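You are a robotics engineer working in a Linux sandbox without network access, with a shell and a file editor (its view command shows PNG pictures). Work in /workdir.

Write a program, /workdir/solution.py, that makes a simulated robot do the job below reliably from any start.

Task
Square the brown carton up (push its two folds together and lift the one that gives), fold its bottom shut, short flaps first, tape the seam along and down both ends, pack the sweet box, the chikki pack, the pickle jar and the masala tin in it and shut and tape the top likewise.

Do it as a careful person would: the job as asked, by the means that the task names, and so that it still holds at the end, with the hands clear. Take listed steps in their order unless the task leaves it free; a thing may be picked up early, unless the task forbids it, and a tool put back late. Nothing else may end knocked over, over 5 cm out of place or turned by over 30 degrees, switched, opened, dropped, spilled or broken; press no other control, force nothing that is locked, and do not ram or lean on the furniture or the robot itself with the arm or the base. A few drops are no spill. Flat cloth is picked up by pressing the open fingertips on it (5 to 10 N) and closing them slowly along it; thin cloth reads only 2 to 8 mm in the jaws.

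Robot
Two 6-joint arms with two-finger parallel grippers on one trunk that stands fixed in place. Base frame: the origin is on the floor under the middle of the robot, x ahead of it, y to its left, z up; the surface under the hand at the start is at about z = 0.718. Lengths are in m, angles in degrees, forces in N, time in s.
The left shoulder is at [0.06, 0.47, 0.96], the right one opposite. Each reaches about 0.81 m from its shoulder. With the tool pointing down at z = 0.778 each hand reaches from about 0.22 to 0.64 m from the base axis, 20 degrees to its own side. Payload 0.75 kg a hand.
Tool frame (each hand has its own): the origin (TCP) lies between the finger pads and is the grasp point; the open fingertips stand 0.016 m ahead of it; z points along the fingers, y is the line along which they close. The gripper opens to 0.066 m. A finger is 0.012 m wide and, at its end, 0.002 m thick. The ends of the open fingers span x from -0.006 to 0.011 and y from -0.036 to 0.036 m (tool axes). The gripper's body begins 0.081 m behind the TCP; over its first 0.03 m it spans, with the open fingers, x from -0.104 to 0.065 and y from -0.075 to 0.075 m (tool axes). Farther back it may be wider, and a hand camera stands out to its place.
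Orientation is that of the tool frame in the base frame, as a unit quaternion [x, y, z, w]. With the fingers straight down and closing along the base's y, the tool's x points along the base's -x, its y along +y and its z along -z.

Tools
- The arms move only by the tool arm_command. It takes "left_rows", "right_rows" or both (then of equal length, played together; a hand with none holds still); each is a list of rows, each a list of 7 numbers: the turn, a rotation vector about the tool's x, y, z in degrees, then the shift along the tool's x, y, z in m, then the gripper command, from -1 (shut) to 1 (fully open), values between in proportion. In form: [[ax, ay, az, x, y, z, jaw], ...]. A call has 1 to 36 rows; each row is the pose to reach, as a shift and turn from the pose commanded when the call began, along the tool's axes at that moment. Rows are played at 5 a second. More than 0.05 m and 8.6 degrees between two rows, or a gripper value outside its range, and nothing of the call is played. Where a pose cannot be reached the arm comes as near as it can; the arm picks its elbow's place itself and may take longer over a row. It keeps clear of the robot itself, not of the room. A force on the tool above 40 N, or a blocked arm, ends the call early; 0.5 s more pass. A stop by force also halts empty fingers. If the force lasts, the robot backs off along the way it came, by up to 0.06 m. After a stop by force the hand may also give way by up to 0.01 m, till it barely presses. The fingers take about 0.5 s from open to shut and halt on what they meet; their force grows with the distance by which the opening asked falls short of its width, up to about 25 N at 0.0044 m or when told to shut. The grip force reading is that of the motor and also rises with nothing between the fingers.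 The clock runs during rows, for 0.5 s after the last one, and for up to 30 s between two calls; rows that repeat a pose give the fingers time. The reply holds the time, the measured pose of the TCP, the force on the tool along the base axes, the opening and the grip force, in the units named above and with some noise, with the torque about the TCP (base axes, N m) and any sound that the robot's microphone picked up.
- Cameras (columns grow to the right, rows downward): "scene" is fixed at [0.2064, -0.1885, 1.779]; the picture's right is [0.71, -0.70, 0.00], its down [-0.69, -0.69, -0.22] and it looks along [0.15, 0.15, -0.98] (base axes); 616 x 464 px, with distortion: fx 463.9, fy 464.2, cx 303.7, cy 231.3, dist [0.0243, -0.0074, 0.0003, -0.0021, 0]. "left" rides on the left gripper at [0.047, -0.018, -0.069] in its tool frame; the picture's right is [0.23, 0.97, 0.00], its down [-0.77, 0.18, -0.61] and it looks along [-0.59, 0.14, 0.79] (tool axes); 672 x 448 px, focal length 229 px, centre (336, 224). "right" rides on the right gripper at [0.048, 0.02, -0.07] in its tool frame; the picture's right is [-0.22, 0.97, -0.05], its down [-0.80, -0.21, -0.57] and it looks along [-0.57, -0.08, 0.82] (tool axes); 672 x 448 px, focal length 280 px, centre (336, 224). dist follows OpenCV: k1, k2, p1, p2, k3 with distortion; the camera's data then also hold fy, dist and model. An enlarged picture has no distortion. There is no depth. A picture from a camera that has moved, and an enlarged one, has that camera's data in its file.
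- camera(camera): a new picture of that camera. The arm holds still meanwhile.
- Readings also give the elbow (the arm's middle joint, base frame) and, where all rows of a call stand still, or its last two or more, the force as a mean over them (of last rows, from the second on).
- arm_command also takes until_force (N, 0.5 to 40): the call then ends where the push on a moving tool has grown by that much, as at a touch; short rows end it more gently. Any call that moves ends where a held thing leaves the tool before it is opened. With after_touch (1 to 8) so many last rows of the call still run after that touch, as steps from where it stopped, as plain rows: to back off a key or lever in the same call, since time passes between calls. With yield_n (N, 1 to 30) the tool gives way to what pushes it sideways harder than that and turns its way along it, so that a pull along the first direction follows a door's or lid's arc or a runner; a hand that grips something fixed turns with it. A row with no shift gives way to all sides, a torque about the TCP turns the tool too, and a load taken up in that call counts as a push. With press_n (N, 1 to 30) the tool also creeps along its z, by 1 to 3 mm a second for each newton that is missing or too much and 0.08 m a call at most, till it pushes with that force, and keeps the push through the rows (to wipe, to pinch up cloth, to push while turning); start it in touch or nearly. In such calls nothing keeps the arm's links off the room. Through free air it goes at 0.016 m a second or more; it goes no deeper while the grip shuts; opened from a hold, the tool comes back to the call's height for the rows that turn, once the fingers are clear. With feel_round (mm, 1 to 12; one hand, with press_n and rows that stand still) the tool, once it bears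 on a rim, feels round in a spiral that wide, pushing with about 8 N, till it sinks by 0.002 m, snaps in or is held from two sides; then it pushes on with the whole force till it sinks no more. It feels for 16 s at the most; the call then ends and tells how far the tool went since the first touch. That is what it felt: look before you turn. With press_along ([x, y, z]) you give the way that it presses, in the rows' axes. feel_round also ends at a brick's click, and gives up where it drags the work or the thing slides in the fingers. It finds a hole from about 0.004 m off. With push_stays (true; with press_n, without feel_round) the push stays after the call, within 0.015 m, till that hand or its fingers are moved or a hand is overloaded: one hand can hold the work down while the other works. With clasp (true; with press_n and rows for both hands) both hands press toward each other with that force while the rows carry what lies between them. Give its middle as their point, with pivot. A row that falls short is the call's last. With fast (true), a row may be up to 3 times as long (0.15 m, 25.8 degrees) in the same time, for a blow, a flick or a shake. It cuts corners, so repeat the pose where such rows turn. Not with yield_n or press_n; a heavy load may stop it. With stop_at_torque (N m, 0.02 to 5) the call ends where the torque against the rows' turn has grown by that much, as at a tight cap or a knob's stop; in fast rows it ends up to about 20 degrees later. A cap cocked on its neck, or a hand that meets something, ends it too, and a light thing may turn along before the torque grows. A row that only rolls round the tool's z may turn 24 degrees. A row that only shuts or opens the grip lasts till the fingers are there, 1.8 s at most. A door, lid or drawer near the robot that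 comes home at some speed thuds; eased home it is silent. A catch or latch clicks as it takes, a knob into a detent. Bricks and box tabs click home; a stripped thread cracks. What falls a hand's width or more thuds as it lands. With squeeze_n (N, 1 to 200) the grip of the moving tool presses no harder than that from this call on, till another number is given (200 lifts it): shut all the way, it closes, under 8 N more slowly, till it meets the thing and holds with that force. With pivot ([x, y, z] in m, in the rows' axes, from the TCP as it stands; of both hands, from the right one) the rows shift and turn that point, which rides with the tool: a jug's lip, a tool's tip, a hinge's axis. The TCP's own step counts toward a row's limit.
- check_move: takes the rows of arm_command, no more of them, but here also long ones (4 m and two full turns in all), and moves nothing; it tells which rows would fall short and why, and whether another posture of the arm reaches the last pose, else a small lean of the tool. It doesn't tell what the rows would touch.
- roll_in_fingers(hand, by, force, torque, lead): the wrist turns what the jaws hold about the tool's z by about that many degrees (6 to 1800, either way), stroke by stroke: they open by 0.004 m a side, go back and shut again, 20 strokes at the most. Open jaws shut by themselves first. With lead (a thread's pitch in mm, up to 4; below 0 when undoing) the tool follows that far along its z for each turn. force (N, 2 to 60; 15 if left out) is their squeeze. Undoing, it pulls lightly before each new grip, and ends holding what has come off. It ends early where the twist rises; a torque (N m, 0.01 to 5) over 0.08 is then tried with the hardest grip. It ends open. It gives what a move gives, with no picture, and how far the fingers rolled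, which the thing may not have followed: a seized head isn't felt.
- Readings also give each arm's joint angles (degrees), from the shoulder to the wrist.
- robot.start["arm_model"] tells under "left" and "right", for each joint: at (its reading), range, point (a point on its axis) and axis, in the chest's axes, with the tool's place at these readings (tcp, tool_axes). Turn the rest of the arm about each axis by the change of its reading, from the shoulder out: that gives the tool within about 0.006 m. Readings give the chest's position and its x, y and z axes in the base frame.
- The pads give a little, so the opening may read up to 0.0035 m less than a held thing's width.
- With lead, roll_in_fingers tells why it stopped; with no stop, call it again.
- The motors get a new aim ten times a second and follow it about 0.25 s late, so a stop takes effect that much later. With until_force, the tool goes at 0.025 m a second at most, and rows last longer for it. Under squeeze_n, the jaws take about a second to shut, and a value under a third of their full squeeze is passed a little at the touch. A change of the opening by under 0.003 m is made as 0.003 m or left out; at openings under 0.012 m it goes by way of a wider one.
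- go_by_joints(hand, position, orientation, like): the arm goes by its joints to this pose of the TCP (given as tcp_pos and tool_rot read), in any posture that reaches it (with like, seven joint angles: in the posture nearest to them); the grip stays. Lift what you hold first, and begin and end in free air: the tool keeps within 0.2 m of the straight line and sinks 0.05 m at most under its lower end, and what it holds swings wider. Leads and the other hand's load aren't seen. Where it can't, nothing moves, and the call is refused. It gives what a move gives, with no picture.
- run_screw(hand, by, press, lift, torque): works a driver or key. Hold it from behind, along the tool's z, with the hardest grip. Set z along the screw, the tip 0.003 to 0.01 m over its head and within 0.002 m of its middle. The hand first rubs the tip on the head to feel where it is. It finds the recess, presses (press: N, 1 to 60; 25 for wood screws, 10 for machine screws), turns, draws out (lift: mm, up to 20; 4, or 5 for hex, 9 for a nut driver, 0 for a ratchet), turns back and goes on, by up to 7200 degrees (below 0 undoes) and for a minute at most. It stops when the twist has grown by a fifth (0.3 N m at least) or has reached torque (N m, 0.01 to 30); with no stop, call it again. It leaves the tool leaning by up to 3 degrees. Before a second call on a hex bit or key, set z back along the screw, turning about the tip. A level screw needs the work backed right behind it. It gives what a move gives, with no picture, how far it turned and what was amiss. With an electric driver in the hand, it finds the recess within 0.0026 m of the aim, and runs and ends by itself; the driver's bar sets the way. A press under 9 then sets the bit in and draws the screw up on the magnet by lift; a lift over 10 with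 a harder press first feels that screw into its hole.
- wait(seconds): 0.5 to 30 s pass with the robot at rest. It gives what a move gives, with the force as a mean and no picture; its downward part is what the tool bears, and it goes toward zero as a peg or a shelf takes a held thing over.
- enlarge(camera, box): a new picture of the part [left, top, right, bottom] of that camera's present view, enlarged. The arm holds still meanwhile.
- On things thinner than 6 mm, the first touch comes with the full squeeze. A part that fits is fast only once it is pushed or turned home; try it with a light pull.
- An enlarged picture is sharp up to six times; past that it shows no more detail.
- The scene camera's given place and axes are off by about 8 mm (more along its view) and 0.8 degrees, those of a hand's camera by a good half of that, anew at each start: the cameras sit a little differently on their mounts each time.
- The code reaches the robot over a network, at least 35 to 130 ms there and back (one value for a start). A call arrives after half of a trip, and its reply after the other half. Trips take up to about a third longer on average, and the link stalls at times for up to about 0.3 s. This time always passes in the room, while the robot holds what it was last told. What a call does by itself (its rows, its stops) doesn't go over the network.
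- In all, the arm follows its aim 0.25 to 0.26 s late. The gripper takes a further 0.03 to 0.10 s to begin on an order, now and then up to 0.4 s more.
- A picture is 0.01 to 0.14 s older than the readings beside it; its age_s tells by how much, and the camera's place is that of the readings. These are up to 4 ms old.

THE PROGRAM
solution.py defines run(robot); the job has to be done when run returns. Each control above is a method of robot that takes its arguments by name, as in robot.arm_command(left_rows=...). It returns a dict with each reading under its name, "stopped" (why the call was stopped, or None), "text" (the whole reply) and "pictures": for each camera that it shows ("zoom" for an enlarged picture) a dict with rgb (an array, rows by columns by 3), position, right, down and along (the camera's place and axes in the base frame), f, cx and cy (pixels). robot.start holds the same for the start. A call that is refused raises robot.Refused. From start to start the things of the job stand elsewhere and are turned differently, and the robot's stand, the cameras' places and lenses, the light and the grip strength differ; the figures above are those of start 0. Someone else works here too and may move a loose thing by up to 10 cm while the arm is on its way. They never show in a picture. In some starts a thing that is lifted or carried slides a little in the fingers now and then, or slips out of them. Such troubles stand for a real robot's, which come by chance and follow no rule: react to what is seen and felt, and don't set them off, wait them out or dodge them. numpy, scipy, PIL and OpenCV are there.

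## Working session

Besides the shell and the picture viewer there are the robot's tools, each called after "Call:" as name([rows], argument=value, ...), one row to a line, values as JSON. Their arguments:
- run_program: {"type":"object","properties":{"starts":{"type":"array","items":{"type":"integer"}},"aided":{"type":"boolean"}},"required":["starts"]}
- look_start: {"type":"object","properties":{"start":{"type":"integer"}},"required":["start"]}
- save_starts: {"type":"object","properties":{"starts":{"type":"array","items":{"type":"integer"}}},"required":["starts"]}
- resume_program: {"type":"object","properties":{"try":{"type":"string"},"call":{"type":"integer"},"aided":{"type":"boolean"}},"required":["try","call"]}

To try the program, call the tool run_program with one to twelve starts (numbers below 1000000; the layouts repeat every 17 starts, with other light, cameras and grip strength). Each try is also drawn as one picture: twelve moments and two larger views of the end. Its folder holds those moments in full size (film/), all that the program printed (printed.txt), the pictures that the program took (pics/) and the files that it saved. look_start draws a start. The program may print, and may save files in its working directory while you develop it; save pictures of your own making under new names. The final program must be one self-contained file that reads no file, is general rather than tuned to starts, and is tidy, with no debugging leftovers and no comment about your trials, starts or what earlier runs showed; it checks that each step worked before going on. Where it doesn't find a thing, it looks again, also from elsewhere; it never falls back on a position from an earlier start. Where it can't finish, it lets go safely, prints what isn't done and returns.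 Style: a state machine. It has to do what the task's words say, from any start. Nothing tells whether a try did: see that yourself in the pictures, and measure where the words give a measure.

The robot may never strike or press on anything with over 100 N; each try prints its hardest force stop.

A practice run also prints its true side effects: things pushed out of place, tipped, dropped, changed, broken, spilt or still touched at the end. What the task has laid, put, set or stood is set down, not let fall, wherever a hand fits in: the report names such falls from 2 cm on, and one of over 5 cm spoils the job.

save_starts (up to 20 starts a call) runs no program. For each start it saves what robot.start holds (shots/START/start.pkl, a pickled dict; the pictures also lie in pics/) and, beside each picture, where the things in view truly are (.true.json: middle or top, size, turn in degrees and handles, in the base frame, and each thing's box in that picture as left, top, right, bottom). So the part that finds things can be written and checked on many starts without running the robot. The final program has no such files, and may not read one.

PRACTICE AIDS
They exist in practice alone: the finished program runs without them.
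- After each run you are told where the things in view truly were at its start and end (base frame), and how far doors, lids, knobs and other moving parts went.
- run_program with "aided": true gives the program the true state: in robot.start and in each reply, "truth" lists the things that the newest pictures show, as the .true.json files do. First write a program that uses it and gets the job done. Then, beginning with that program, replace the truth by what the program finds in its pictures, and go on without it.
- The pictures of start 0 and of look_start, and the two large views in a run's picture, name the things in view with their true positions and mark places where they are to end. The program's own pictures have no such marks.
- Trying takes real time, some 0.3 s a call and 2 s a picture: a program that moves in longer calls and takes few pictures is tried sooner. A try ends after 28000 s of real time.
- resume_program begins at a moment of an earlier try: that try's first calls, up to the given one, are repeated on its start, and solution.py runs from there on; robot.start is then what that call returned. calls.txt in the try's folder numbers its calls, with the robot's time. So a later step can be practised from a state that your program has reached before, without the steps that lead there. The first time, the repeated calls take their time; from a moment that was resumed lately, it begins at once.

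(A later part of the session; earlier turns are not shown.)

View /workdir/tmp/c.png

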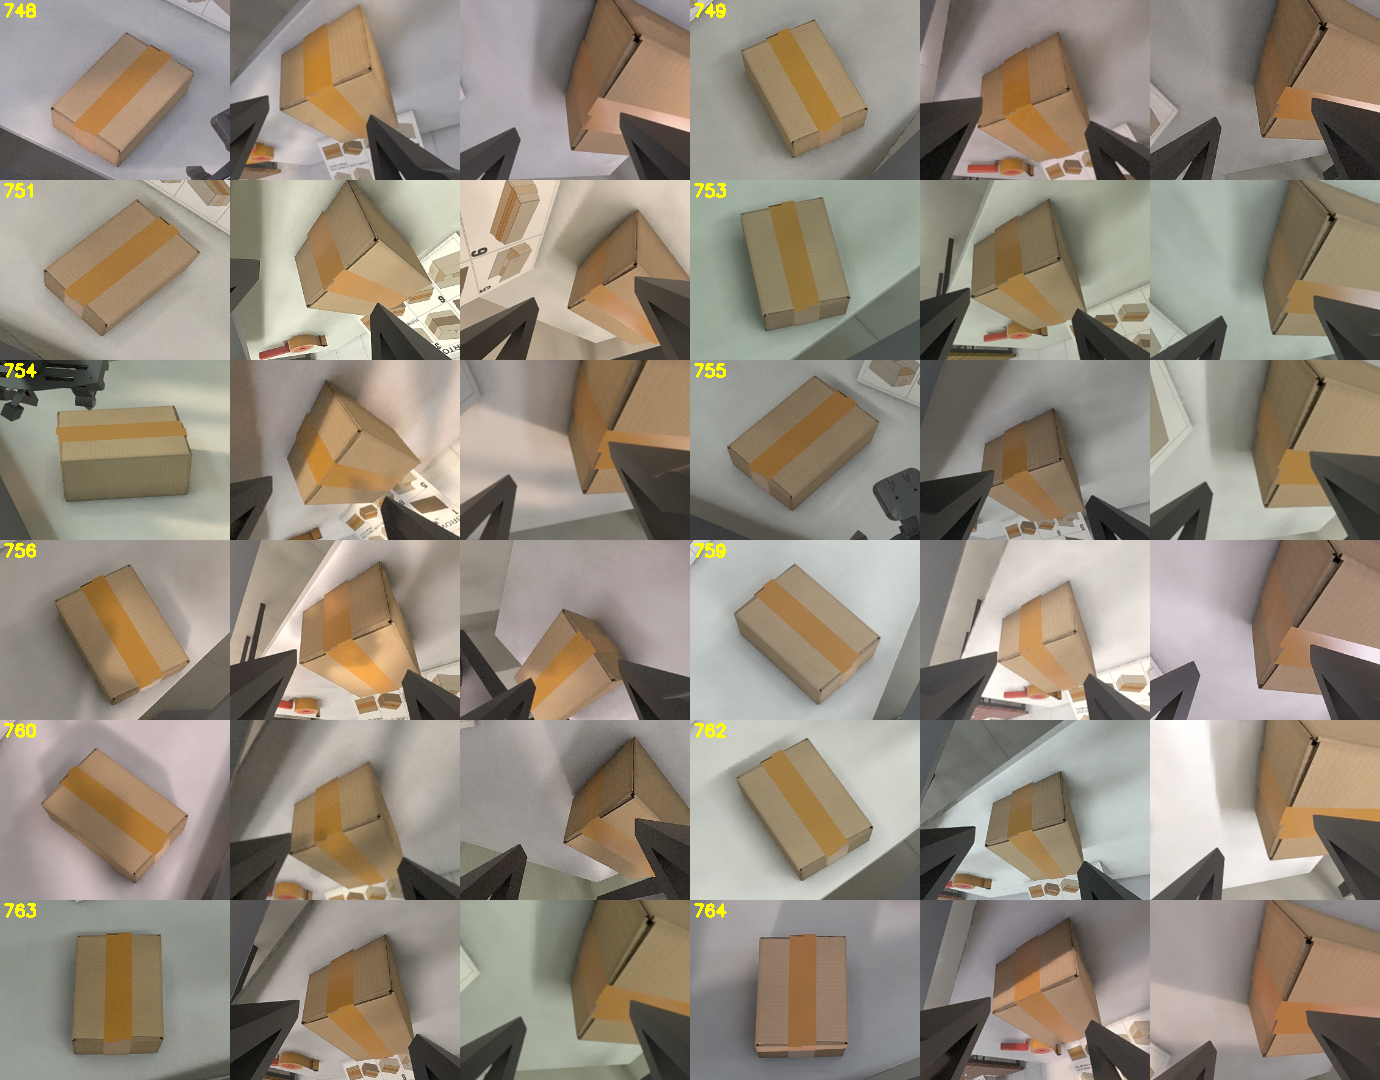

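View /workdir/tmp/b.png

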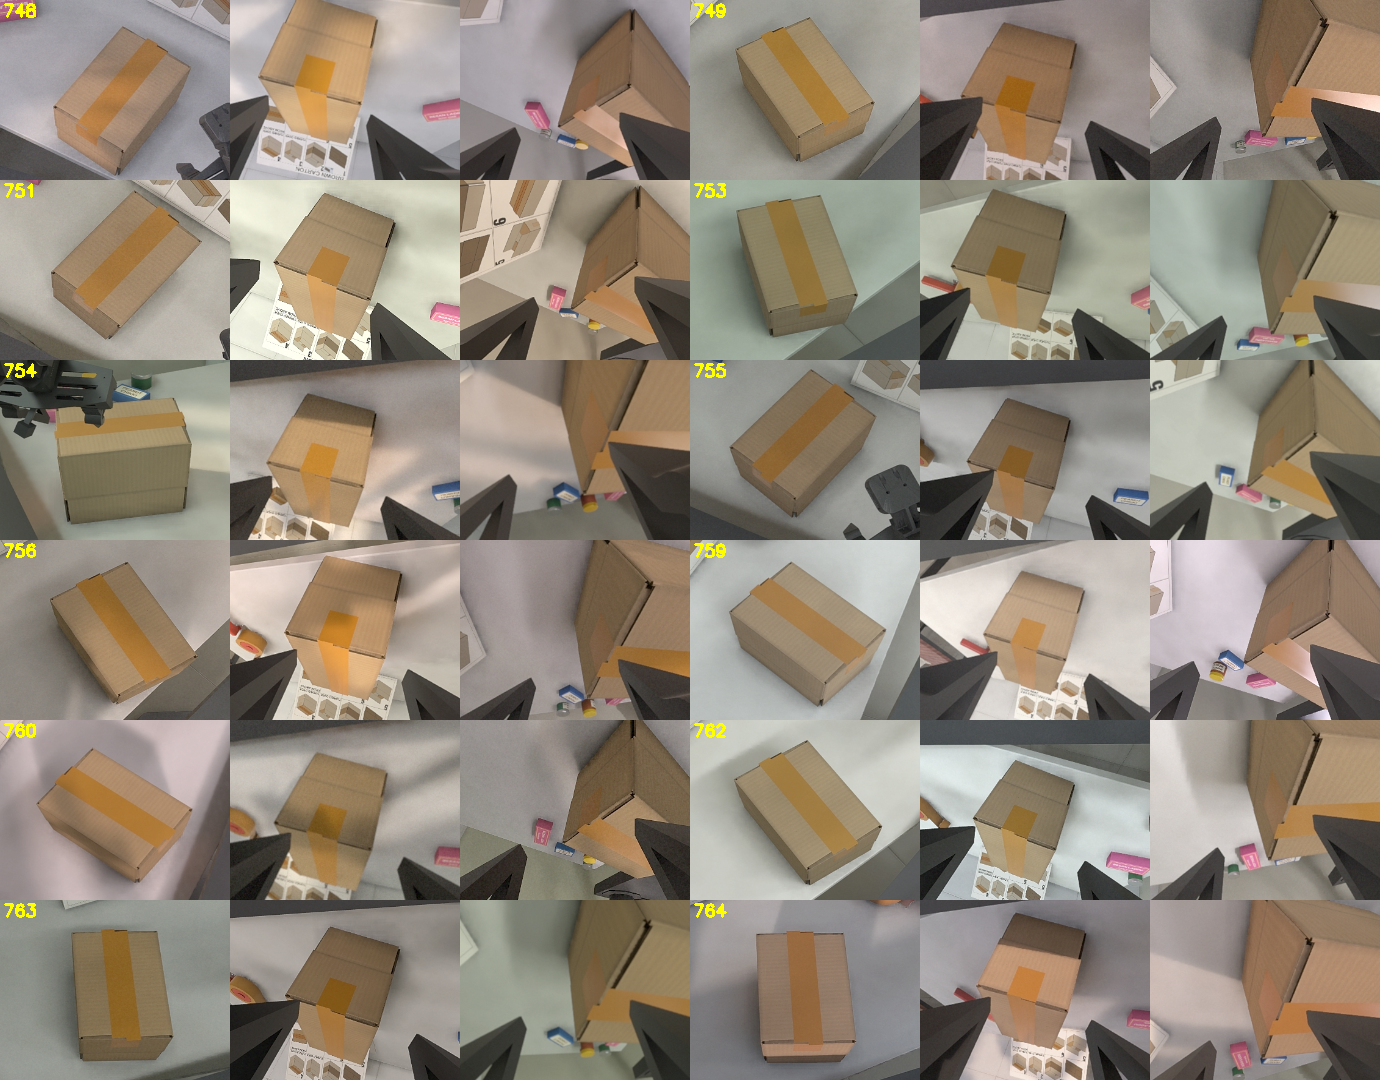

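View /workdir/tmp/a.png

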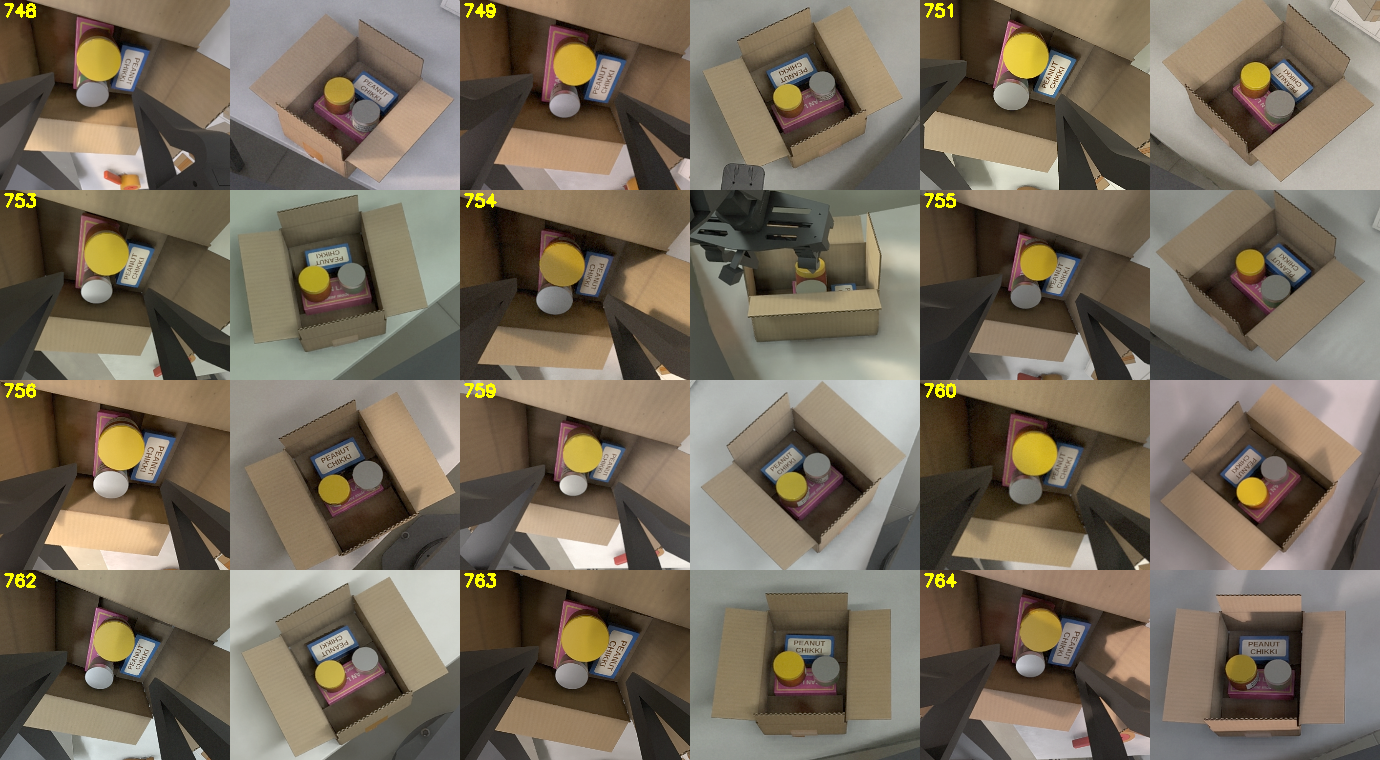

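```bash
cd /workdir && python3 -m py_compile solution.py && echo compiled; grep -nE "open\(|imwrite|np\.save|np\.load|pickle|truth|\.save\(|import os|import sys|TODO|DEBUG|debug" solution.py; echo "--- imports"; grep -nE "^(import|from) " solution.py; echo "--- trial words"; grep -niE "start [0-9]|earlier run|trial|try [0-9]|run [0-9]{2,}" solution.py; echo "--- prints"; grep -n "print(" solution.py; echo '--- head'; sed -n 1,40p solution.py; echo '--- tail'; tail -90 solution.py
```

```text
compiled
805:         'pickle jar': vec(0.0545, 0.0545, 0.0575), 'masala tin': vec(0.052, 0.052, 0.046)}
809:COLOURS = {'chikki pack': blue_map, 'sweet box': pink_map, 'pickle jar': yellow_map}
862:    if name == 'pickle jar':
1506:SLOTS = {'sweet box': (-0.01, 0.0), 'chikki pack': (0.053, 0.0), 'pickle jar': (-0.002, 0.032), 'masala tin': (-0.002, -0.032)}
--- imports
1:import collections
2:import contextlib
3:import copy
4:import itertools
5:import math
7:import cv2
8:import numpy as np
9:from scipy import ndimage
10:from scipy.spatial.transform import Rotation
--- trial words
--- prints
1406:    def footprint(self, name):
1410:        return plan_at(distance_plan(zone), apply(self.frames[name], self.footprint(name))).min() < 0.002
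1417:        rims = np.einsum('nij,kj->nki', frames[:, :3, :3], self.footprint(name)) + frames[:, None, :3, 3]
1462:        return plan_at(zone, apply(frame, self.footprint(GUN))).min() > margin and all(
2171:            print(f'{state.__name__}: {trouble}')
2178:                print(f'letting go: {trouble}')
2189:    print('Not done: ' + ', '.join(undone) if undone else 'The carton is packed and taped.')
--- head
import collections
import contextlib
import copy
import itertools
import math

import cv2
import numpy as np
from scipy import ndimage
from scipy.spatial.transform import Rotation

HANDS = ('left', 'right')
SIDE = {'left': 1.0, 'right': -1.0}
EX, EY, EZ = np.eye(3)


# ---------------------------------------------------------------- geometry

def vec(*a):
    return np.array(a, float)


def unit(v):
    v = np.asarray(v, float)
    return v / np.linalg.norm(v)


def sind(a):
    return math.sin(math.radians(a))


def cosd(a):
    return math.cos(math.radians(a))


def wrap(a):
    return (a + 180.0) % 360.0 - 180.0


def heading(v):
--- tail
        bench.open_carton = self.body.things['carton']
        names, zone = [name for name in self.unpacked if not is_round(name)] or self.unpacked, list(self.carton.parts(self.body.table))
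        for name in names:
            hold = bench.packing_grasp(name, bench.frames[name])
            if hold is not None:
                self.put_in(name, hold)
            if hold is not None or bench.move_aside(name, zone, True):
                return self.pack
        if not any(bench.make_way(name, zone, True) for name in names):
            raise Trouble(f'the {names[0]} is out of reach')
        return self.pack

    def put_in(self, name, hold):
        body, bench = self.body, self.bench
        x, y, floor = self.slot(name)
        base = raised(self.frame, bench.halves[name][2] - ON_BOTTOM)

        def held_at(share, y, z):
            return base @ pose((x * share, y, z), rot(EY, -14 * (x > 0.03)) @ rot(EZ, -heading(hold[:3, 1]))) @ bench.hold

        bench.take(name, 'left', hold)
        self.packing = name
        body.travel('left', held_at(0.5, 0.04, 0.15), [held_at(1, y, floor)])
        bench.check_hold()
        body.move(left=held_at(0.75, y / 2, 0.127), settle=0.0015)
        body.move(left=[held_at(0.75, y, floor + 0.065), held_at(0.75, y, floor + 0.045), held_at(1, y, floor + 0.035)], speed=0.05, settle=0.002)
        body.move(left=held_at(1, y, floor), speed=0.025)
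        bench.release(base @ upright(x, y, floor, -90), min(body['left'].width + 0.008, OPEN))
        body.move(left=held_at(1, y, floor + 0.03), speed=0.04)
        body.move(left=[held_at(0.75, y, floor + 0.045), held_at(0.75, y / 2, 0.127), held_at(0.5, 0.04, 0.15)])

    # -- ending

    def finish(self):
        """Put the gun back where it was found, and take the hands away."""
        home, here = self.bench.homes[GUN], self.bench.frames[GUN]
        if apart(here, home, 0.02, 10):
            self.bench.slide_gun([blend(home, here, t) for t in (0, 0.05, 0.1)])
            return self.finish
        self.done.append('put the tape gun back')
        self.eyes.park(*HANDS)
        return None

    def let_go(self):
        """Set down what is carried, open the hands and draw them back."""
        body, bench = self.body, self.bench
        body.rest()
        for h in HANDS:
            body.bear(h)
            if bench.load and bench.hand == h and body[h].width < 0.012:
                bench.release(bench.frames[bench.load])
            if not (bench.load and bench.hand == h):
                body.grip(max(0.045, body[h].width + 0.012), h)
        for h in HANDS[::-1]:
            T = body[h].aim
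            if body.room(h, body[h].goal) < 0.02:
                ways = [shifted(T, 0.05 * unit(way)) for way in (-T[:3, 2], EZ - T[:3, 2] + 1e-3, EZ, shoulder(h) - T[:3, 3])]
                paths = [path for path in (body[h].follow([blend(T, way, k / 5) for k in range(1, 6)], body[h].goal) for way in ways) if path]
                if paths:
                    body.play({h: max(paths, key=lambda path: sum(body.room(h, q) for q in path))})
        if bench.load:
            bench.set_down(bench.frames[bench.load])

    def step(self, state):
        """Run one state and return the next. After trouble, let go and take the work up again where that can be done."""
        self.visits[state.__name__] += 1
        if self.visits[state.__name__] > MOST_VISITS:
            return None
        try:
            return state()
        except (Trouble, self.body.robot.Refused) as trouble:
            print(f'{state.__name__}: {trouble}')
            self.visits['trouble'] += 1
        for _ in range(3):
            try:
                self.let_go()
                break
            except (Trouble, self.body.robot.Refused) as trouble:
                print(f'letting go: {trouble}')
        fallback = {self.stand_up: self.square, self.take_gun: self.fold_longs, self.tape: self.fold_longs, self.calibrate: self.slide_flat}
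        return fallback.get(state, state) if self.visits['trouble'] < MOST_TROUBLES else None


def run(robot):
    job = Job(robot)
    state = job.survey
    while state:
        state = job.step(state)
    undone = [step for step in STEPS if step not in job.done]
    print('Not done: ' + ', '.join(undone) if undone else 'The carton is packed and taped.')
```

```bash
cd /workdir && ls -d */*091* */091*/* 2>/dev/null | head -20; for f in $(find . -path '*091*' -name printed.txt | sort); do echo "== $f"; cat $f; done
```

```text
old/solution_091.py
runs/091_start748
runs/091_start748/calls.txt
runs/091_start748/film
runs/091_start748/film.png
runs/091_start748/pics
runs/091_start748/printed.txt
runs/091_start748/solution.py
runs/091_start749
runs/091_start749/calls.txt
runs/091_start749/film
runs/091_start749/film.png
runs/091_start749/pics
runs/091_start749/printed.txt
runs/091_start749/solution.py
runs/091_start751
runs/091_start751/calls.txt
runs/091_start751/film
runs/091_start751/film.png
runs/091_start751/pics
== ./runs/091_start748/printed.txt
The carton is packed and taped.
== ./runs/091_start749/printed.txt
clear_table: the masala tin has been moved
The carton is packed and taped.
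== ./runs/091_start751/printed.txt
pack: the chikki pack has been moved
The carton is packed and taped.
== ./runs/091_start753/printed.txt
The carton is packed and taped.
== ./runs/091_start754/printed.txt
fold_bottom_shorts: the carton has been moved
The carton is packed and taped.
== ./runs/091_start755/printed.txt
clear_table: the pickle jar has been moved
The carton is packed and taped.
== ./runs/091_start756/printed.txt
The carton is packed and taped.
== ./runs/091_start759/printed.txt
clear_table: the pickle jar has been moved
The carton is packed and taped.
== ./runs/091_start760/printed.txt
The carton is packed and taped.
== ./runs/091_start762/printed.txt
The carton is packed and taped.
== ./runs/091_start763/printed.txt
The carton is packed and taped.
== ./runs/091_start764/printed.txt
clear_table: the masala tin has been moved
The carton is packed and taped.
```

```bash
cd /workdir && md5sum solution.py runs/091_start*/solution.py | awk '{print $1}' | sort | uniq -c
```

```text
     13 523fc08cc86e2c7e4dfb8576d743af61
```

View /workdir/runs/091_start754/film.png

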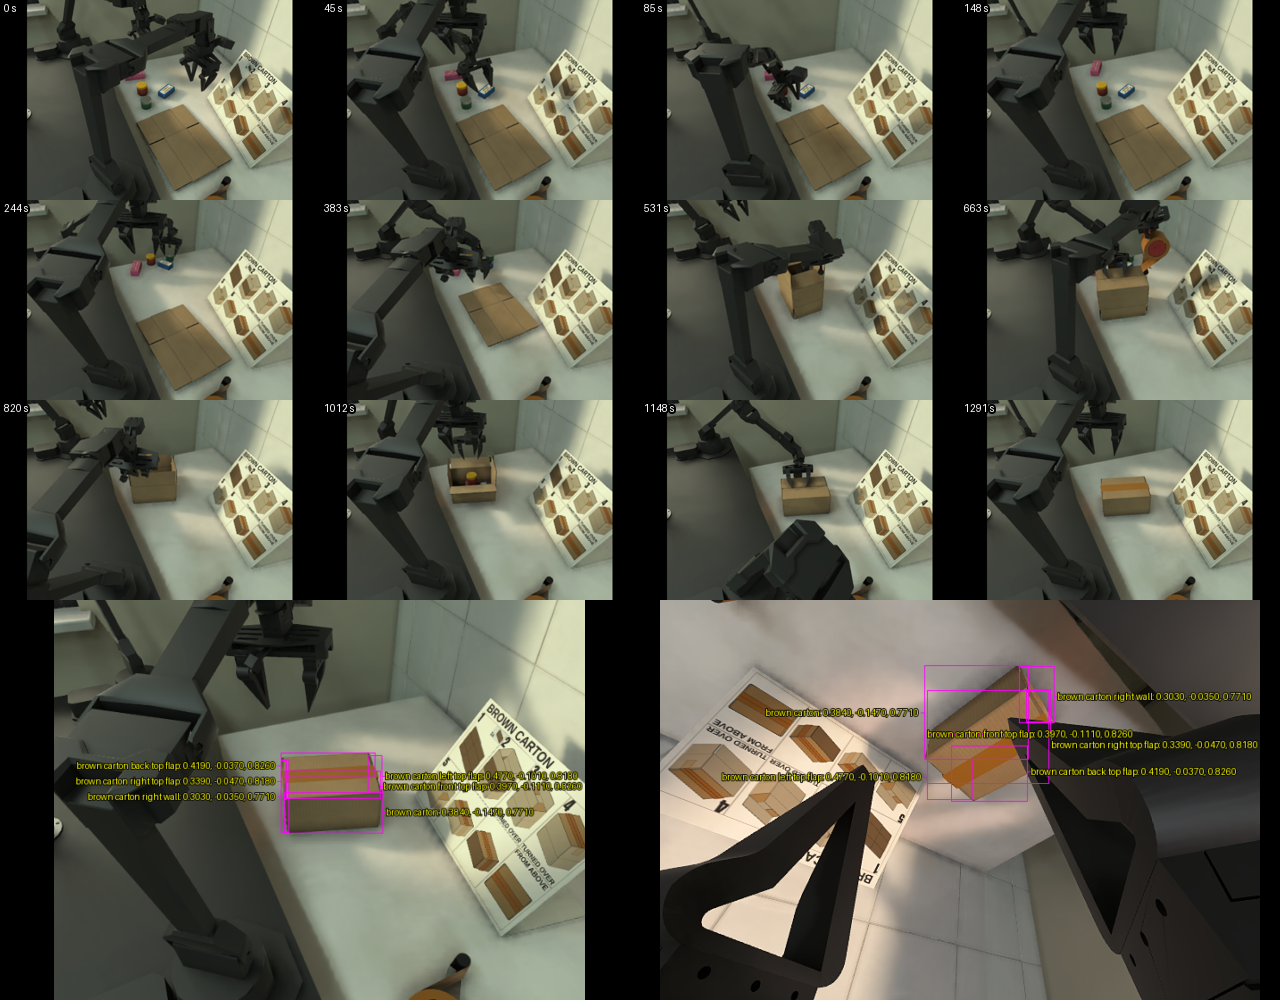

